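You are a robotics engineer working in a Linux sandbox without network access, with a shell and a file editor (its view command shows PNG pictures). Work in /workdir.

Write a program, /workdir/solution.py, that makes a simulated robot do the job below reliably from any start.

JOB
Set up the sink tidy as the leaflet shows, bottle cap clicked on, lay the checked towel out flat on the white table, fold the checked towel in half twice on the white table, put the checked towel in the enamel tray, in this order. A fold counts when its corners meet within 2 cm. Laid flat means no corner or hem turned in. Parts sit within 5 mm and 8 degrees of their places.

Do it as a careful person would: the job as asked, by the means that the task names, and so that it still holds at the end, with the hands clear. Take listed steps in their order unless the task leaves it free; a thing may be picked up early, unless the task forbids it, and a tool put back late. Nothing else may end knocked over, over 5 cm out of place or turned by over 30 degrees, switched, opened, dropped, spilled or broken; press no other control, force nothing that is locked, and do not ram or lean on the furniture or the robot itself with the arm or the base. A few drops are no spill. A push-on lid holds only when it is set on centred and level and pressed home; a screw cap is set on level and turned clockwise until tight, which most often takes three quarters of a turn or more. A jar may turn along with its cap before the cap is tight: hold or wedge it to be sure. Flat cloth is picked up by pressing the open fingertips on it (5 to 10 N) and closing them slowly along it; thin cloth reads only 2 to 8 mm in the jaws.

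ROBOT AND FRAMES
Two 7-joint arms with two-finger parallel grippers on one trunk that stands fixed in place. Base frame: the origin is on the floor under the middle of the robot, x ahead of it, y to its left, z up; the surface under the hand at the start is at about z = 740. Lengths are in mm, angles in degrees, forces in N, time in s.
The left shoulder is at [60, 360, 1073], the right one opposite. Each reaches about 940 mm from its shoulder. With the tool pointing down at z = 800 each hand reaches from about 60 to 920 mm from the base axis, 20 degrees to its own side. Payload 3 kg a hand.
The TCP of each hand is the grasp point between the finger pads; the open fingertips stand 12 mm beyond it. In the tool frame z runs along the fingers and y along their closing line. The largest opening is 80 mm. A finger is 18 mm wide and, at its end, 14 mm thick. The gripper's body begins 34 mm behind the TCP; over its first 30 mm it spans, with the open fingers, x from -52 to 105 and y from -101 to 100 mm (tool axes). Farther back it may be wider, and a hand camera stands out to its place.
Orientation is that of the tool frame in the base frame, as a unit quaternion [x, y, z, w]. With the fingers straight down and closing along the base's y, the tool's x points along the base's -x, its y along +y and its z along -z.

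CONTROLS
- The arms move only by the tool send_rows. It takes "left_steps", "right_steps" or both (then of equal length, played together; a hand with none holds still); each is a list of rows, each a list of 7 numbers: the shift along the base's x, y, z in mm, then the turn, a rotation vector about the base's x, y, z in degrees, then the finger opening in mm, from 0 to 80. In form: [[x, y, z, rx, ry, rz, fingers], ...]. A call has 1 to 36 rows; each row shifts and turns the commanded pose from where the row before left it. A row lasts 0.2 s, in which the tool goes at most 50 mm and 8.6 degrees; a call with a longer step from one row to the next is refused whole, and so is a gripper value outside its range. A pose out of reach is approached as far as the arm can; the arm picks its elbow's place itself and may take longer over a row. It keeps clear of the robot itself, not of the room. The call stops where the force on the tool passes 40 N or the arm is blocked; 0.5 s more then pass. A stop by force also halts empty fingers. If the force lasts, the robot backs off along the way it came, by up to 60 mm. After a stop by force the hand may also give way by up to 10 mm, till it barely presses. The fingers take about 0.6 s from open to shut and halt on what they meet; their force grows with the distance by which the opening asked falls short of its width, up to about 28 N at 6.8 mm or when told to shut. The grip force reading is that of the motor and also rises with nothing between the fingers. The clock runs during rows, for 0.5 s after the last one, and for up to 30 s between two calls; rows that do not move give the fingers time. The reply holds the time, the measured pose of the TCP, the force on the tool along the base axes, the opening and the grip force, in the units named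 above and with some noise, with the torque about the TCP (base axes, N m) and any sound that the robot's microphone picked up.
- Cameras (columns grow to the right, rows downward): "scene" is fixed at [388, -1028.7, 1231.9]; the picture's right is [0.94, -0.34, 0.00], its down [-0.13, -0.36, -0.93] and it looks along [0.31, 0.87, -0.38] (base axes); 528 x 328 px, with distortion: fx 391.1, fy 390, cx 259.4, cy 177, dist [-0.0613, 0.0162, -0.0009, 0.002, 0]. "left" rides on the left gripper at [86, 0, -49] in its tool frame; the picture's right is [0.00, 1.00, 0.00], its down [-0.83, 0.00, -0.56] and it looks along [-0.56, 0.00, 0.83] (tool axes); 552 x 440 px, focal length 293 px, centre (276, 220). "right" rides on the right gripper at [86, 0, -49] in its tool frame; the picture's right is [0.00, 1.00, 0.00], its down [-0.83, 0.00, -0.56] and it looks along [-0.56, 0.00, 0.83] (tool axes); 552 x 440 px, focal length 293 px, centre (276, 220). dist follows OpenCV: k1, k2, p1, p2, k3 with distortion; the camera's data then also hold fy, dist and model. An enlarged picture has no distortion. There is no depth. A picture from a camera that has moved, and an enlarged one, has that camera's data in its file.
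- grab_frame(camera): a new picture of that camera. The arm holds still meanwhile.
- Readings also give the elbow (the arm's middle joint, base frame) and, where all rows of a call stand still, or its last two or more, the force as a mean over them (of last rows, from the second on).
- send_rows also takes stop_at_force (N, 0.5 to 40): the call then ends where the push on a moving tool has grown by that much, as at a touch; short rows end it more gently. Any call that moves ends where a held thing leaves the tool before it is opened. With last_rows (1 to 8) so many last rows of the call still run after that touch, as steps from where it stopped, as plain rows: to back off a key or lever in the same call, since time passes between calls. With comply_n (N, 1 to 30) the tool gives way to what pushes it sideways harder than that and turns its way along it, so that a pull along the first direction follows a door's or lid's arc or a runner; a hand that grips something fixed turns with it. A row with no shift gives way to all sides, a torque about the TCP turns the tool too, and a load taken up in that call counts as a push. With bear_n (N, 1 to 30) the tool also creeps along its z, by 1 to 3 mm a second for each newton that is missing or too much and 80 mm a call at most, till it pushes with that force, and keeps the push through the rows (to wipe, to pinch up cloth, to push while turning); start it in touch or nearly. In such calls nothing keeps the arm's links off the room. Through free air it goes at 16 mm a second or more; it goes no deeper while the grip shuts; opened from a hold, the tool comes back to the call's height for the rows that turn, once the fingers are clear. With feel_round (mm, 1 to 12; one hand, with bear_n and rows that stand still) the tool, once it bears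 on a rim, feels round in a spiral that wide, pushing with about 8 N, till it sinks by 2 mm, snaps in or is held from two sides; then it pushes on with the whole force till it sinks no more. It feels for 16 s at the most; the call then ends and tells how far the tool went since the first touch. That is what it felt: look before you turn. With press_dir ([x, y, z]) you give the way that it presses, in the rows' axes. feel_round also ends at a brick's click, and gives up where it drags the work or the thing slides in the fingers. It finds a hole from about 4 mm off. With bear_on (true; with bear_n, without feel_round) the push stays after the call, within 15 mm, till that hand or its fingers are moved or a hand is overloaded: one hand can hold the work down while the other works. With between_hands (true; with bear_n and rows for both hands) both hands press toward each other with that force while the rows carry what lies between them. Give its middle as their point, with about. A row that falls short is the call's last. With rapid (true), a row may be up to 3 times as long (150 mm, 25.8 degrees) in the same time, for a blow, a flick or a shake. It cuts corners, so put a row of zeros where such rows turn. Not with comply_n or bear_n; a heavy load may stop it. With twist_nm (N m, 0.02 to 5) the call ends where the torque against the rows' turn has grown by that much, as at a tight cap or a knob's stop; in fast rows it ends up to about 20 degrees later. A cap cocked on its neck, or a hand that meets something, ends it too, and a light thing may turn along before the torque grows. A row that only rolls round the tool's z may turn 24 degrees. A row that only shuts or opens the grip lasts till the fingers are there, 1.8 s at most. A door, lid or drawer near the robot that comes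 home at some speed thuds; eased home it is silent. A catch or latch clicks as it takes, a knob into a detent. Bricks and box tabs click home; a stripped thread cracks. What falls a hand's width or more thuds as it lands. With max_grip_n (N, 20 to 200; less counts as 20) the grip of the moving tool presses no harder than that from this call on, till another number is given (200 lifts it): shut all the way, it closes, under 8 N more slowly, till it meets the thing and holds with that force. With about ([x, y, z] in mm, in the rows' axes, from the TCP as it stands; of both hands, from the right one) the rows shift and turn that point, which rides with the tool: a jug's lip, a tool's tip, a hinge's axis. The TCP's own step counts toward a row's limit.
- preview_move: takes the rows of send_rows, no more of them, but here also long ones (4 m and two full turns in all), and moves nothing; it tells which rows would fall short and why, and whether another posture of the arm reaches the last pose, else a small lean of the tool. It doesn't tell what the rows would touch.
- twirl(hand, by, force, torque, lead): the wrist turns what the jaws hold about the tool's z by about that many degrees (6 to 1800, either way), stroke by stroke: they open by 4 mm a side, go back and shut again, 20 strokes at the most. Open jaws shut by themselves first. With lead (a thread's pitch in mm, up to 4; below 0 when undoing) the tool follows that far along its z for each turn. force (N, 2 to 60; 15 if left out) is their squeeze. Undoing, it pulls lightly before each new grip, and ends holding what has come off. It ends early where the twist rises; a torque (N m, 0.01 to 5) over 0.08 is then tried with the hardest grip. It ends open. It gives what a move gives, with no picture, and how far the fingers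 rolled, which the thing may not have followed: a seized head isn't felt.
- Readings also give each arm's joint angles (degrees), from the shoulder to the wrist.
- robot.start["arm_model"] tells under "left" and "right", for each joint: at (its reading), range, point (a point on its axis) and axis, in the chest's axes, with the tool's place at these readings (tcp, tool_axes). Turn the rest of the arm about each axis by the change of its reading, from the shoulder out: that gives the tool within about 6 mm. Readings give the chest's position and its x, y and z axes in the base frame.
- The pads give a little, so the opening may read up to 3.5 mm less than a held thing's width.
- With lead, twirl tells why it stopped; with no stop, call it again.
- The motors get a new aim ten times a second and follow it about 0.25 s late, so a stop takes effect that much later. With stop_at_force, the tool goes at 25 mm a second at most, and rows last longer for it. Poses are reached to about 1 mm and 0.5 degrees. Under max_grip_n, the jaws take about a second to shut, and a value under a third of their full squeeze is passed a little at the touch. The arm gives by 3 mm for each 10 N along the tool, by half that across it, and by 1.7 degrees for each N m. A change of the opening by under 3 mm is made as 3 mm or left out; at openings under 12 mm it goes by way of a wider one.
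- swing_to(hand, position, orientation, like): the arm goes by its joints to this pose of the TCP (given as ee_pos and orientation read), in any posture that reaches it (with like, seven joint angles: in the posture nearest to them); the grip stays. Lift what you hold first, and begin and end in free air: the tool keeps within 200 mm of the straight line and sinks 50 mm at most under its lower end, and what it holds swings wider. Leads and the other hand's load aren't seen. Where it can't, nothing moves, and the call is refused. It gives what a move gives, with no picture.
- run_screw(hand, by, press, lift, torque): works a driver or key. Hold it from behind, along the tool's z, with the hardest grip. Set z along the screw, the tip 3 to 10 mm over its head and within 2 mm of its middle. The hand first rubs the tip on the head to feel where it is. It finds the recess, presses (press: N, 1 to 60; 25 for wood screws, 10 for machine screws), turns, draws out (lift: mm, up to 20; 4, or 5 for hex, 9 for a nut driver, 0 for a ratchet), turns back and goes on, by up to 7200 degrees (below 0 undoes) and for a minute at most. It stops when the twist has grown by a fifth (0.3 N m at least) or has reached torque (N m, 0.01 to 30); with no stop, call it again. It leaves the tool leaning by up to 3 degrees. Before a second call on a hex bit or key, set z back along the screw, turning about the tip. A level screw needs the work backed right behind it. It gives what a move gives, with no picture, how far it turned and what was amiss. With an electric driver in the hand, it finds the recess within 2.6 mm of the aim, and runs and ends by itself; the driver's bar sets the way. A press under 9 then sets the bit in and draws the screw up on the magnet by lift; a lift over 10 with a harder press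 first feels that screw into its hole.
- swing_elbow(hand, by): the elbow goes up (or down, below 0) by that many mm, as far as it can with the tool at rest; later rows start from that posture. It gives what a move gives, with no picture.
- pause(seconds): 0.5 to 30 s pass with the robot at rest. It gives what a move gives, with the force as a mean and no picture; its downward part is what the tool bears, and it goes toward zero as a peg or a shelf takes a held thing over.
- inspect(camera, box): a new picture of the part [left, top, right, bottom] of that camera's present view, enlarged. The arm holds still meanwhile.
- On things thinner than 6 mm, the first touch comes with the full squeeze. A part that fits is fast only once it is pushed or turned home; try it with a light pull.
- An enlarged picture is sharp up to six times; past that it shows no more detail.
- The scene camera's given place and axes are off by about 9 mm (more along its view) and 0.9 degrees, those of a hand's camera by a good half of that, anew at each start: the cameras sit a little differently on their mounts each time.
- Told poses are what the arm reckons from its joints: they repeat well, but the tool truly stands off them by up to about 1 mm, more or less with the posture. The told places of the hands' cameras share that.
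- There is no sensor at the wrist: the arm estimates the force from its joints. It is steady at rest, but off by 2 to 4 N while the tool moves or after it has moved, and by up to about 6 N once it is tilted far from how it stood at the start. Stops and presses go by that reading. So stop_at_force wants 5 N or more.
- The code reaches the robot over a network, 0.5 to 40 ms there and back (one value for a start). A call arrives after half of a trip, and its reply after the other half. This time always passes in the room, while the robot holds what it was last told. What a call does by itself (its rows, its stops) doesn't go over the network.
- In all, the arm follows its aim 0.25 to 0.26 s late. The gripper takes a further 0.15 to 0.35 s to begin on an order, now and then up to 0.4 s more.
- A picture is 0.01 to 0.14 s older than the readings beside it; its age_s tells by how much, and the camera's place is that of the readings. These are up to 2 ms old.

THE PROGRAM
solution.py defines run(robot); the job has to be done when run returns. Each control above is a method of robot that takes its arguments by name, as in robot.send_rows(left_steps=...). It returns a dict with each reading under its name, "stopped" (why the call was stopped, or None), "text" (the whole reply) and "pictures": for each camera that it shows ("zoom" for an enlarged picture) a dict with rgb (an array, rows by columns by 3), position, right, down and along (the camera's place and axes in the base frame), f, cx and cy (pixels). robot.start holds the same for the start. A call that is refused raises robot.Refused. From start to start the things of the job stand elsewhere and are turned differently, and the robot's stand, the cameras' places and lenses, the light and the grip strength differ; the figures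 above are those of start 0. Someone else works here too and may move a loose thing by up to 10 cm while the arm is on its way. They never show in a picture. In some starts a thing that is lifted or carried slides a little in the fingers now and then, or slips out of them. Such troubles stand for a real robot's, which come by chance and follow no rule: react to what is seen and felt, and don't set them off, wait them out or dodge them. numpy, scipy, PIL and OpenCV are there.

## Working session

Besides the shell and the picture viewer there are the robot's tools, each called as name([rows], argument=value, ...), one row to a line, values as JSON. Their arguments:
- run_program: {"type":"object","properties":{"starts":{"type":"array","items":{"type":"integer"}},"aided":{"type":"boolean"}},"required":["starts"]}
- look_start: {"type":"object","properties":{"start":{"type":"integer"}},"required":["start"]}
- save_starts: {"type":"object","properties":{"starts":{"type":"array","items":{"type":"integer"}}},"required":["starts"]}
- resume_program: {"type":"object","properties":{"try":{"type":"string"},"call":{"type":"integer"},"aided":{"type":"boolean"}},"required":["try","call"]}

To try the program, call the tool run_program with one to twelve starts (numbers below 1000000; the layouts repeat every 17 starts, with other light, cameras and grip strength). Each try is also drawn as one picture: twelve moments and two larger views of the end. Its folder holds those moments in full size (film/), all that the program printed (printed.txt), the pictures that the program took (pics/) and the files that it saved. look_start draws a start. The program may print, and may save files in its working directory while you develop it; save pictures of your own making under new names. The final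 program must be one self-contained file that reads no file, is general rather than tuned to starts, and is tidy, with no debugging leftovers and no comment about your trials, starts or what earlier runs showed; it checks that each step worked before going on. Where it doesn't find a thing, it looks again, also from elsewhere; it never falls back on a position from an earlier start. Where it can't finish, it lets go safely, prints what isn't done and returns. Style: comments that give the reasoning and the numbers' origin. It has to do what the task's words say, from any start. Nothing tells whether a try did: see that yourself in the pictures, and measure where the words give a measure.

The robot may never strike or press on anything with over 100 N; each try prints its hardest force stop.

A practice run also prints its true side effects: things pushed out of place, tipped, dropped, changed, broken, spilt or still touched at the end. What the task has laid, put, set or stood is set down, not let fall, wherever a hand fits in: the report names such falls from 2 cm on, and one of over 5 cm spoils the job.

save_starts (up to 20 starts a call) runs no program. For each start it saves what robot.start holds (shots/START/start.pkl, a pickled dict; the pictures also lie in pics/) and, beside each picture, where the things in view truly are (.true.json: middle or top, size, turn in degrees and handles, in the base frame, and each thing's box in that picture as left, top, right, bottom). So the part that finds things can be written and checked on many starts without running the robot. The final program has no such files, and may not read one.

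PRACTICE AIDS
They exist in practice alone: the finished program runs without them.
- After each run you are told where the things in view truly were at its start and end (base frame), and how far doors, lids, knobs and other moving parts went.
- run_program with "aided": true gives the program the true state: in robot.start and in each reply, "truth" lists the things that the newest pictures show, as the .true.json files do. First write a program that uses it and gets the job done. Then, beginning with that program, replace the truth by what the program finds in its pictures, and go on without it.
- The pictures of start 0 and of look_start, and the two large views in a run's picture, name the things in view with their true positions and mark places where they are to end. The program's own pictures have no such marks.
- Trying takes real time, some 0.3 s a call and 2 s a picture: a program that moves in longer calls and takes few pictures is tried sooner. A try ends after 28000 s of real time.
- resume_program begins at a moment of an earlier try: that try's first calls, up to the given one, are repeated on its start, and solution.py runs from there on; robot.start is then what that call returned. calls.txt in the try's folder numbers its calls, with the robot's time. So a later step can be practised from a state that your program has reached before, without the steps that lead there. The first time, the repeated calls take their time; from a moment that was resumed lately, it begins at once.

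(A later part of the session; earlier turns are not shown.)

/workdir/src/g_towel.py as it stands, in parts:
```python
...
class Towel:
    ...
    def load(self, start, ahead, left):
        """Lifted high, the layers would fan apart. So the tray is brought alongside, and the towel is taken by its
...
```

View /workdir/tmp/a.png

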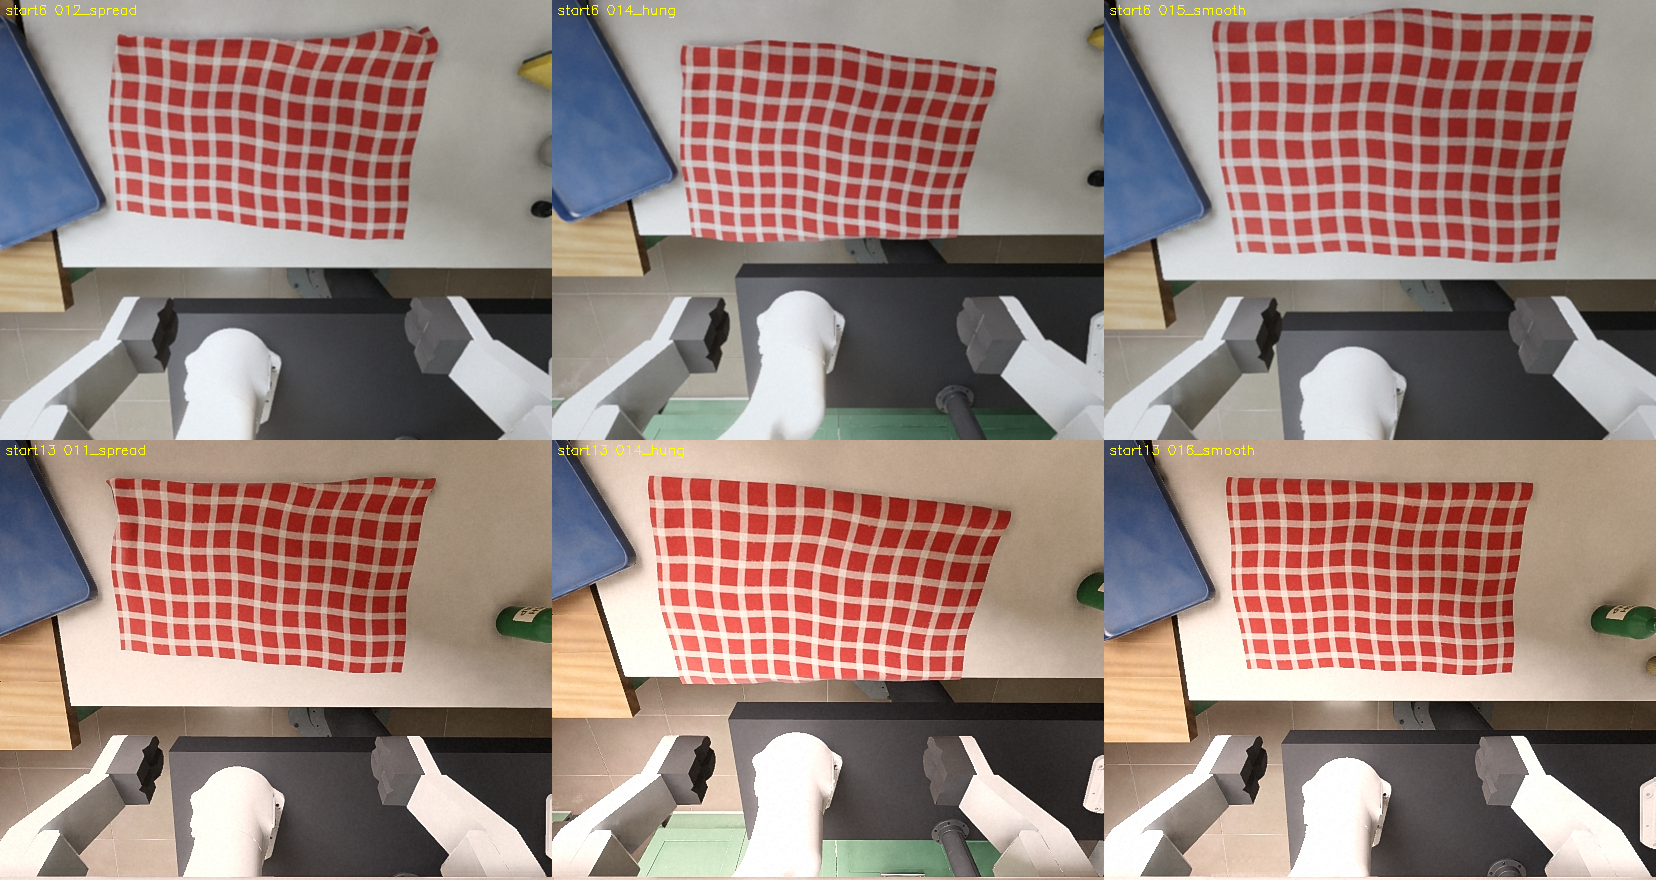

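```bash
cd /workdir && python - <<'E'
import pickle, glob
for f in sorted(glob.glob('runs/047_start7/*.pkl')):
    d=pickle.load(open(f,'rb')); t=[t for t in d['truth'] or [] if t['name']=='soap bottle']
    if t: print(f[-18:], t[0]['centre'], end=' | ')
E
grep -E "line|towel (pleated|nearer|drawn|spread)|held" runs/047_start7/log.txt | cut -c1-130
```

```text
rt7/001_survey.pkl [699.0, -209.0, 797.0] | rt7/002_survey.pkl [699.0, -209.0, 797.0] | rt7/003_survey.pkl [699.0, -209.0, 797.0] | rt7/004_survey.pkl [699.0, -209.0, 797.0] | 005_tray_orbit.pkl [699.0, -209.0, 797.0] | 006_tray_orbit.pkl [699.0, -209.0, 797.0] | 007_tray_orbit.pkl [699.0, -209.0, 797.0] | t7/009_pleated.pkl [699.0, -209.0, 797.0] | rt7/010_nearer.pkl [699.0, -209.0, 797.0] | art7/011_drawn.pkl [699.0, -209.0, 797.0] | rt7/012_spread.pkl [702.0, -210.0, 797.0] | tart7/013_hung.pkl [702.0, -210.0, 797.0] | rt7/014_smooth.pkl [702.0, -210.0, 797.0] | art7/015_fold1.pkl [702.0, -210.0, 797.0] | tart7/016_shut.pkl [702.0, -210.0, 797.0] | rt7/017_placed.pkl [702.0, -210.0, 797.0] | rt7/018_opened.pkl [702.0, -210.0, 797.0] | t7/019_stroked.pkl [702.0, -210.0, 797.0] | t7/020_stroked.pkl [702.0, -210.0, 797.0] | t7/021_stroked.pkl [702.0, -210.0, 797.0] | art7/022_fold2.pkl [702.0, -210.0, 797.0] | tart7/024_tube.pkl [702.0, -210.0, 797.0] | t7/025_dragged.pkl [702.0, -210.0, 797.0] | rt7/026_loaded.pkl [702.0, -210.0, 797.0] | line 210 front 360.0
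  [43] towel pleated [[400, -35, 741], [715, -116, 741], [758, 95, 746], [442, 183, 741]] 780.0 0.39 sides [325, 215, 328, 222] sp
  [66] towel nearer [[376, -32, 741], [692, -101, 741], [730, 100, 742], [432, 192, 741]] 782.0 0.44 sides [323, 205, 312, 231] sp
  [84] towel drawn [[376, -32, 741], [692, -101, 741], [718, 196, 741], [430, 193, 741]] 782.0 0.5 sides [323, 298, 288, 231] spre
   held [1.9, 2.4]
  [129] towel spread [[419, -51, 742], [724, -41, 741], [741, 455, 744], [416, 460, 741]] 773.0 0.91 sides [305, 496, 325, 511] sp
   held [2.4, 2.4]
```

```bash
cd /workdir && ls -la src dev && wc -l src/*.py dev/*.py && cat dev/mk.sh && cat dev/u1.py && cat dev/u3.py
```

```text
dev:
total 328
drwxr-xr-x  2 agent agent  4096 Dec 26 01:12 .
drwxr-xr-x 10 agent agent  4096 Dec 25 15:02 ..
-rw-r--r--  1 agent agent  6531 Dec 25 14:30 base.py
-rw-r--r--  1 agent agent  1329 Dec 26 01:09 cl.py
-rw-r--r--  1 agent agent   727 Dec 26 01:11 cl2.py
-rw-r--r--  1 agent agent  1607 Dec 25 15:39 clear.py
-rw-r--r--  1 agent agent   599 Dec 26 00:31 crop.py
-rw-r--r--  1 agent agent   840 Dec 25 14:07 e1.py
-rw-r--r--  1 agent agent  1131 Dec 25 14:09 e2.py
-rw-r--r--  1 agent agent  2720 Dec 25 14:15 e3.py
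-rw-r--r--  1 agent agent  2126 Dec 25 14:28 e4.py
-rw-r--r--  1 agent agent   725 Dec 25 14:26 e5.py
-rw-r--r--  1 agent agent   778 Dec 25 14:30 e6.py
-rw-r--r--  1 agent agent  2174 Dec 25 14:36 e7.py
-rw-r--r--  1 agent agent  2296 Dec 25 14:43 e8.py
-rw-r--r--  1 agent agent  1237 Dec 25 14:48 e9.py
-rw-r--r--  1 agent agent   265 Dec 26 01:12 ed.py
-rw-r--r--  1 agent agent  3407 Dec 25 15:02 f1.py
-rw-r--r--  1 agent agent  6349 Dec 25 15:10 f2.py
-rw-r--r--  1 agent agent  5682 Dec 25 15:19 f3.py
-rw-r--r--  1 agent agent   594 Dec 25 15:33 f4.py
-rw-r--r--  1 agent agent 14005 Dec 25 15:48 g1.py
-rw-r--r--  1 agent agent  6539 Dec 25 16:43 h0.py
-rw-r--r--  1 agent agent  9794 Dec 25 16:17 h1.py
-rw-r--r--  1 agent agent 13206 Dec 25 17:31 h2.py
-rw-r--r--  1 agent agent 14279 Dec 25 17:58 h3.py
-rw-r--r--  1 agent agent  5033 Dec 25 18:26 k0.py
-rw-r--r--  1 agent agent  6182 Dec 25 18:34 k1.py
-rw-r--r--  1 agent agent  4054 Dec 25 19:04 k2.py
-rw-r--r--  1 agent agent  7812 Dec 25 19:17 k3.py
-rw-r--r--  1 agent agent 10205 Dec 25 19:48 k4.py
-rwxr-xr-x  1 agent agent   210 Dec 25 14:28 last.sh
-rw-r--r--  1 agent agent  2073 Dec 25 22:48 lay2.py
-rw-r--r--  1 agent agent  2221 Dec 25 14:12 layouts.py
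-rw-r--r--  1 agent agent  2484 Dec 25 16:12 lib.py
-rw-r--r--  1 agent agent  9313 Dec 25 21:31 m0.py
-rw-r--r--  1 agent agent  5478 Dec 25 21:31 m1.py
-rwxr-xr-x  1 agent agent   162 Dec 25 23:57 mk.sh
-rw-r--r--  1 agent agent   911 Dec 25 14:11 mont.py
-rw-r--r--  1 agent agent  2008 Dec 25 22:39 n1.py
-rw-r--r--  1 agent agent  1496 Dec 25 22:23 n2.py
-rw-r--r--  1 agent agent  2643 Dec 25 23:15 o1.py
-rw-r--r--  1 agent agent  4018 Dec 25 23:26 o2.py
-rw-r--r--  1 agent agent   180 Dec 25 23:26 o2r.py
-rw-r--r--  1 agent agent  1925 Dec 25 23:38 o3.py
-rw-r--r--  1 agent agent   125 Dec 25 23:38 o3r.py
-rw-r--r--  1 agent agent  1378 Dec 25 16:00 p1.py
-rw-r--r--  1 agent agent  1291 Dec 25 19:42 p2.py
-rw-r--r--  1 agent agent   729 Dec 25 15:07 pk.py
-rw-r--r--  1 agent agent   867 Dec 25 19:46 pm.py
-rw-r--r--  1 agent agent  2053 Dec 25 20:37 q1.py
-rw-r--r--  1 agent agent   113 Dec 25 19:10 r.py
-rwxr-xr-x  1 agent agent   127 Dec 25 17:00 res.sh
-rw-r--r--  1 agent agent   679 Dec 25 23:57 sim0.py
-rw-r--r--  1 agent agent   977 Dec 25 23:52 t1.py
-rw-r--r--  1 agent agent  2289 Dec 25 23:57 u1.py
-rw-r--r--  1 agent agent  5455 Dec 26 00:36 u2.py
-rw-r--r--  1 agent agent  3944 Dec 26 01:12 u3.py

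src:
total 72
drwxr-xr-x  2 agent agent  4096 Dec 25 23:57 .
drwxr-xr-x 10 agent agent  4096 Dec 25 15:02 ..
-rw-r--r--  1 agent agent  1246 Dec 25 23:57 a_head.py
-rw-r--r--  1 agent agent  7078 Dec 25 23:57 b_rig.py
-rw-r--r--  1 agent agent  5696 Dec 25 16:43 c1_shapes.py
-rw-r--r--  1 agent agent  6867 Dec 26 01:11 c2_view.py
-rw-r--r--  1 agent agent  3352 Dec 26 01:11 c4_cloth.py
-rw-r--r--  1 agent agent  2956 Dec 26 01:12 d_plan.py
-rw-r--r--  1 agent agent  2279 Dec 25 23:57 e_room.py
-rw-r--r--  1 agent agent 18331 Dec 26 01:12 g_towel.py
-rw-r--r--  1 agent agent  2592 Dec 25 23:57 z_dbg.py
    48 src/a_head.py
   137 src/b_rig.py
   122 src/c1_shapes.py
   126 src/c2_view.py
    56 src/c4_cloth.py
    58 src/d_plan.py
    43 src/e_room.py
   340 src/g_towel.py
    42 src/z_dbg.py
   115 dev/base.py
    20 dev/cl.py
     8 dev/cl2.py
    18 dev/clear.py
     9 dev/crop.py
    18 dev/e1.py
    25 dev/e2.py
    47 dev/e3.py
    46 dev/e4.py
    13 dev/e5.py
    11 dev/e6.py
    49 dev/e7.py
    55 dev/e8.py
    22 dev/e9.py
     4 dev/ed.py
    46 dev/f1.py
    91 dev/f2.py
    89 dev/f3.py
    12 dev/f4.py
   212 dev/g1.py
    93 dev/h0.py
   142 dev/h1.py
   180 dev/h2.py
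   194 dev/h3.py
    74 dev/k0.py
    90 dev/k1.py
    56 dev/k2.py
   113 dev/k3.py
   144 dev/k4.py
    31 dev/lay2.py
    44 dev/layouts.py
    43 dev/lib.py
   132 dev/m0.py
    67 dev/m1.py
    17 dev/mont.py
    27 dev/n1.py
    18 dev/n2.py
    34 dev/o1.py
    49 dev/o2.py
     5 dev/o2r.py
    26 dev/o3.py
     4 dev/o3r.py
    28 dev/p1.py
    20 dev/p2.py
    11 dev/pk.py
    13 dev/pm.py
    23 dev/q1.py
     3 dev/r.py
    13 dev/sim0.py
    12 dev/t1.py
    35 dev/u1.py
    73 dev/u2.py
    52 dev/u3.py
  3748 total
#!/bin/bash
cd /workdir; F=""; for a in "$@"; do F="$F dev/$a.py"; done; cat src/[a-y]*.py src/z_dbg.py $F > solution.py; python3 -m py_compile solution.py; date
TIDYX = [501, 646, 609, 547, 568, 578, 513, 502, 617, 607, 581, 556, 569, 422, 651, 461, 671]
V = dict(wide=50, more=-4, aside=0, low=763, gap=30, tube=(40, 60), high=812)
def orbit(room, hand, target, distance, count, tag, pitches=(0, 15, -12, 30, 42), spread=135):
    rig = room.rig
    c = [viewpoint(hand, target, distance, y, pitches, room.things) for y in middle_yaw(hand, target) + np.arange(-spread, spread + 1, 15)]
    c = [p for p in c if p is not None]
    idx = np.unique(np.linspace(0, len(c) - 1, count).round().astype(int))
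    if abs(c[-1][3] - rig.aim[hand][3]) < abs(c[0][3] - rig.aim[hand][3]): idx = idx[::-1]
    rig.grip[hand] = 80; views = []
    for i in idx: room.travel({hand: c[i]}); views.append(room.look(hand, tag))
    return views
def begin(robot):
    room = Room(robot); rig = room.rig; truth(rig); far = []
    for l, r in ((pose((560, 360), 1120, 0, 20), pose((520, -340), 1150, 0, 20)), (pose((660, 260), 1100, 0, 12), pose((680, -340), 1130, 0, 12))):
        rig.move({'left': l, 'right': r}); far.append(room.look('right', 'survey')); room.look('left', 'survey')
    room.things = {k: v.copy() for k, v in W.items()}; room.front = TRUTH['white table']['top'][0] - 365
    views = orbit(room, 'right', W['tidy'][:3] + [0, 0, 32], 240, 4, 'tidy_orbit')
    room.travel({'right': pose((600, -300), 1150, 150, 20)}); far.append(room.look('right', 'survey'))
    fit('tidy', W['tidy'], views + far, room.others('tidy'), (0, 1, 3), (16, 9, 4, 2.5, 2, 2), room.mount['right']); log('mount', room.mount['right'].round(2))
    return room, TIDYX.index(int(W['tidy'][0]))
def run(robot):
    room, s = begin(robot); k = ORDER.index(s)
    V.update(low=(763, 760)[k % 2], high=(812, 800)[k // 2 % 2], wide=(50, 50, 56)[k % 3]); log(V)
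    try:
        towel = Towel(room); home = room.things['tray'].copy(); log('line', towel.line, 'front', room.front)
        towel.make_room()
        towel.overview(np.array(TRUTH['checked towel']['corners']).mean(0)[:2], 'pleated')
        towel.lay_flat()
        towel.fold_first()
        strip = towel.fold_second()
        towel.load(*strip)
        towel.slide_tray(home)
        towel.overview(home[:2], 'end', 5, 380)
    except GiveUp as e: print('GAVE UP', e)
ORDER = [0, 1, 2, 3, 6, 8, 9, 10, 11, 13, 15, 16]
def fold2(self):
    rig = self.rig; start, ahead, left, length = self.strip(); flap = V['flap']; opening = flap + 8
    log('   strip', start, round(bearing(ahead), 1), length)
    at = lambda s, z, step, aside=0, r=0: {'left': leaned('left', pose(start + s * left + aside * ahead, z, bearing(ahead), 0, r)), 'step': step}
    spot = {'left': at(length - flap + opening / 2, 752, 0, V['lane'], -2)['left']}
    self.hover(spot, opening); self.bear(spot, 10, 1); rig.jaws_one_sided('left', 0, -left, 6); w = [rig.width('left')]; T(self, 'shut')
    radius = (length - 2 * flap + V['more']) / 2
    self.carry(*[at(length - flap - radius * (1 - np.cos(k)), 752 + 16 * k / np.pi + 0.92 * radius * np.sin(k), 24, V['lane'] + V['aside'] * k / np.pi) for k in np.linspace(0, np.pi, 25)[1:]])
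    T(self, 'placed'); w.append(rig.width('left'))
    rig.jaws_one_sided('left', 30, left, 10)
    if V['sweep']: rig.move(at(flap - 19, 763, 5, V['lane']), at(-25, 763, 10, V['lane']))
    rig.shift(['left'], (0, 0, 130), 30); T(self, 'opened'); rel(self, f"\n{flap} {V['lane']} sw{V['sweep']} m{V['method']} {w} opened")
    if V['method'] == 1:
        pin = {'left': pose(start + 232 * left, stacked(0), bearing(left) - 180, -15)}
        over = lambda s, z, step, a=0: {'right': pose(start + s * left + a * ahead, z, bearing(left), -15 * np.clip(s / 100, 0, 1)), 'step': step}
        self.hover({**pin, 'right': over(20, 0, 0)['right']}, 70); self.bear(pin, 7, 4)
        for a, b in ((0, 0), (-20, -35), (20, 35)):
            rig.move(over(90, 795, 30, a), over(90, V['low'], 12, a), over(-5, V['low'], 10, b), over(-10, 800, 15, b))
            T(self, 'stroked', 'right'); rel(self, '')
        self.rise(HANDS)
    else:
        for j, a in enumerate((0, -55, 50)):
            spot = {'left': pose(start + (flap + 42) * left + a * ahead, 752, bearing(ahead), 0, -1.5)}
            if j: rig.grip['left'] = 0.0; rig.move({'left': at_height(spot['left'], 815)})
            else: self.hover(spot, 0)
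            self.bear(spot, 5, 4); rig.jaws_one_sided('left', 80, left, 10); rig.shift(['left'], (0, 0, 50), 20); T(self, 'stroked'); rel(self, '')
        rig.shift(['left'], (0, 0, 80))
    self.overview(start + 128 * left, (230, 320), 4, tag='fold2')
    return start, ahead, left
def rel(self, tag):
    t = np.array(TRUTH['checked towel']['own_corners']); print(tag, (t - t[1])[2:].astype(int).tolist(), end=' ')
def begin(robot):
    room = Room(robot); rig = room.rig; truth(rig); far = []
    for l, r in ((pose((560, 360), 1150, 0, 20), pose((520, -340), 1150, 0, 20)), (pose((660, 300), 1130, 0, 12), pose((680, -340), 1130, 0, 12))):
        rig.move({'left': l, 'right': r}); room.look('right', 'survey'); far.append(room.look('left', 'survey'))
    room.things = {k: v.copy() for k, v in W.items()}; room.front = TRUTH['white table']['top'][0] - 365
    rig.move({'right': room.park['right']})
    views = orbit(room, 'left', W['tray'][:3] + [0, 0, 26], 330, 3, 'tray_orbit', spread=120)
    fit('tray', W['tray'], views + far, room.others('tray'), (0, 1, 3), (16, 9, 4, 2.5, 2, 2), room.mount['left']); log('mount', room.mount['left'].round(2))
    return room, TIDYX.index(int(W['tidy'][0]))
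def run(robot):
    room, s = begin(robot); k = ORDER.index(s)
    V.update(flap=(50, 40)[k % 2], sweep=k // 2 % 2, method=1 + k // 6, lane=-8, low=760, high=(812, 800)[k // 3 % 2], gap=55, aside=-4, tube=(46, 56)); log(V)
    try:
        towel = Towel(room); home = room.things['tray'].copy(); log('line', towel.line, 'front', room.front)
        towel.make_room()
        towel.overview(np.array(TRUTH['checked towel']['corners']).mean(0)[:2], (420, 330), tag='pleated')
        towel.draw_near(); towel.draw_out(); towel.spread(); towel.smooth(); print(towel.lies_flat(), end=' ')
        towel.fold_first()
        towel.load(*fold2(towel))
    except GiveUp as e: print('GAVE UP', e)
ORDER = [1, 2, 3, 4, 6, 7, 8, 9, 12, 13, 15, 16]
```

```bash
cd /workdir && cat src/a_head.py src/b_rig.py
```

```text
import cv2
import numpy as np
from scipy import ndimage
from scipy.optimize import least_squares
from scipy.spatial.transform import Rotation

TABLE = 740.0
HANDS = ('left', 'right')
SHOULDER = {'left': np.array([60.0, 360.0]), 'right': np.array([60.0, -360.0])}
SHOULDER_HEIGHT = 1073.0
FINGERS_DOWN = Rotation.from_quat([0, 1, 0, 0])
CAMERA_AT = np.array([86.0, 0.0, -49.0])
CAMERA_AXES = np.array([[0, 1, 0], [-0.8255, 0, -0.5644], [-0.5644, 0, 0.8255]]).T  # right, down, along


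class GiveUp(Exception):
    """A step could not be done."""


def heading(degrees):
    return np.array([np.cos(np.radians(degrees)), np.sin(np.radians(degrees))])


def bearing(vector):
    return np.degrees(np.arctan2(vector[1], vector[0]))


def wrap(angle, middle=0.0, period=360.0):
    """The angle, changed by whole periods to lie nearest to middle."""
    return (angle - middle + period / 2) % period - period / 2 + middle


def unit(vector):
    return vector / np.linalg.norm(vector)


def pose(xy, z, yaw, pitch=0.0, roll=0.0):
    return np.array([xy[0], xy[1], z, yaw, pitch, roll], float)


def at_height(at, z):
    return np.r_[at[:2], z, at[3:]]


def attitude(at):
    return Rotation.from_euler('ZYX', at[3:], degrees=True) * FINGERS_DOWN


class Rig:
    """The robot, with the newest readings and the pose each hand was last told."""

    def __init__(self, robot):
        self.robot = robot
        self.state = dict(robot.start)
        self.aim = {hand: self.measured(hand) for hand in HANDS}
        self.grip = {hand: min(80.0, self.width(hand)) for hand in HANDS}

    def call(self, name, **arguments):
        reply = getattr(self.robot, name)(**arguments)
        self.state.update(reply)
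        return reply

    def measured(self, hand):
        at = np.array(self.state[hand + '_ee_pos'], float)
        turn = Rotation.from_quat(self.state[hand + '_orientation']) * FINGERS_DOWN.inv()
        yaw, pitch, roll = turn.as_euler('ZYX', degrees=True)
        return pose(at, at[2], wrap(yaw, middle_yaw(hand, at)), pitch, roll)

    def force(self, hand):
        return np.array(self.state[hand + '_wrist_force'], float)

    def width(self, hand):
        return self.state[hand + '_grip_width']

    def rows(self, legs):
        """Rows along straight legs; a leg is a dict of goals by hand, with its step in mm a row."""
        hands = [hand for hand in HANDS if any(hand in leg for leg in legs)]
        at = {hand: self.aim[hand] for hand in hands}
        rows = {hand: [] for hand in hands}
        for leg in legs:
            way = {hand: leg.get(hand, at[hand]) - at[hand] for hand in hands}
            count = max(max(np.linalg.norm(w[:3]) / leg.get('step', 45), np.abs(w[3:]).sum() / 8.2, 1)
                        for w in way.values())
            count = int(np.ceil(count))
            for hand in hands:
                for _ in range(count):
                    goal = at[hand] + way[hand] / count
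                    turn = (attitude(goal) * attitude(at[hand]).inv()).as_rotvec(degrees=True)
                    rows[hand].append([float(v) for v in (*(goal - at[hand])[:3], *turn, self.grip[hand])])
                    at[hand] = goal
        for hand in hands:  # the arm follows late, and is to be at rest when the call returns
            rows[hand].append([0.0] * 6 + [self.grip[hand]])
        return rows, at

    def move(self, *legs, **options):
        """Runs the legs; returns why the motion ended early, or None."""
        rows, goals = self.rows(legs)
        stopped = None
        for first in range(0, len(next(iter(rows.values()))), 36):
            steps = {hand + '_steps': rows[hand][first:first + 36] for hand in rows}
            reply = self.call('send_rows', **steps, **options)
            stopped = reply['stopped'] or ('short' if 'short by' in reply['text'] else None)
            if stopped == 'short': log('   SHORT', np.round(list(goals.values())).tolist(), [l[:10] + l[62:150] for l in reply['text'].split('\n') if 'short' in l])  #D
            elif stopped and 'as was asked' not in stopped: log('   STOP', stopped[:90], np.round([self.measured(h) for h in goals]).tolist())  #D
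            if stopped:
                break
        misses = {hand: np.linalg.norm(self.measured(hand)[:3] - goal[:3]) for hand, goal in goals.items()}
        if stopped == 'short' and max(misses.values()) < 10:
            stopped = None
        for hand, goal in goals.items():
            self.aim[hand] = goal if misses[hand] < 6 and not stopped else self.measured(hand)
        return stopped

    def go(self, hand, goal, step=45, **options):
        return self.move({hand: goal, 'step': step}, **options)

    def shifted(self, hands, by, step=45):
        return {**{hand: self.aim[hand] + np.r_[by, 0, 0, 0] for hand in hands}, 'step': step}

    def shift(self, hands, by, step=45, **options):
        return self.move(self.shifted(hands, by, step), **options)

    def swing(self, hand, goal):
        """Goes by the joints, to the posture with the elbow on top; tells whether there was a way."""
        try:
            self.call('swing_to', hand=hand, position=goal[:3].tolist(), like=upright_joints(hand, goal).tolist(),
                      orientation=attitude(goal).as_quat().tolist())
        except self.robot.Refused:
            log('   swing refused', hand, np.round(goal).tolist())  #D
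            return False
        self.aim[hand] = goal if np.linalg.norm(self.measured(hand)[:3] - goal[:3]) < 6 else self.measured(hand)
        return True

    def unwind(self, hand):
        """Long runs of rows let the elbow drift sideways, toward the joints' stops; this sets it upright."""
        drift = np.array(self.state[hand + '_joint angles']) - upright_joints(hand, self.aim[hand])
        if np.abs(drift[[0, 2]]).max() > 22:
            self.swing(hand, self.aim[hand])

    def jaws(self, hands, opening, **options):
        self.grip.update({hand: float(opening) for hand in hands})
        steps = {hand + '_steps': [[0.0] * 6 + [float(opening)]] for hand in hands}
        return self.call('send_rows', **steps, **options)['stopped']

    def jaws_one_sided(self, hand, opening, still, pace):
        """Works the jaws by pace mm a row while the hand follows, so that the finger on the side still stays where
        it is. The gripper answers about a row later than the arm, so one of them is given a row's start."""
        first = self.grip[hand]
        count = int(np.ceil(abs(opening - first) / pace))
        shares = np.clip(np.arange(count + 4) / count, 0, 1)
        later = np.r_[0, shares[:-1]]
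        moves, widths = (shares, later) if opening < first else (later, shares)
        way = (first - opening) / 2 * still
        steps = [[*map(float, share * way), 0.0, 0.0, 0.0, 0.0, float(first + width * (opening - first))]
                 for share, width in zip(np.diff(moves), widths[1:])]
        self.call('send_rows', **{hand + '_steps': steps}, max_grip_n=200)
        self.aim[hand] = self.aim[hand] + np.r_[way, 0, 0, 0, 0]
        self.grip[hand] = float(opening)


def middle_yaw(hand, xy):
    """The yaw at the middle of the last joint's range (-209 to 119 degrees)."""
    return bearing(xy[:2] - SHOULDER[hand]) + (45 if hand == 'right' else -45)


def wrist_of(hand, at):
    """The wrist from the shoulder. By the arm model it lies 210 mm behind the TCP and 88 mm to the near side."""
    axis = attitude(at).apply([0, 0, 1])
    arm = at[:3] - 210 * axis - np.r_[SHOULDER[hand], SHOULDER_HEIGHT]
    return arm - 88 * unit(arm - (arm @ axis) * axis)


def upright_joints(hand, at):
    """Roughly the joint angles for a pose with the elbow on top; the links are 327 and 393 mm long."""
    wrist = wrist_of(hand, at)
    span = np.clip(np.linalg.norm(wrist), 220, 715)
    shoulder = (np.degrees(np.arccos(wrist[2] / np.linalg.norm(wrist)))
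                - np.degrees(np.arccos((327 ** 2 + span ** 2 - 393 ** 2) / (2 * 327 * span))) - 14.6)
    elbow = 26.8 + np.degrees(np.arccos((span ** 2 - 327 ** 2 - 393 ** 2) / (2 * 327 * 393)))
    lean = at[4] * np.cos(np.radians(at[3] - bearing(wrist)))
    mirror = 1 if hand == 'right' else -1
    return np.array([mirror * bearing(wrist), shoulder, 0, elbow, 0, 180 - shoulder - elbow + lean,
                     mirror * (bearing(wrist) - at[3])])
```

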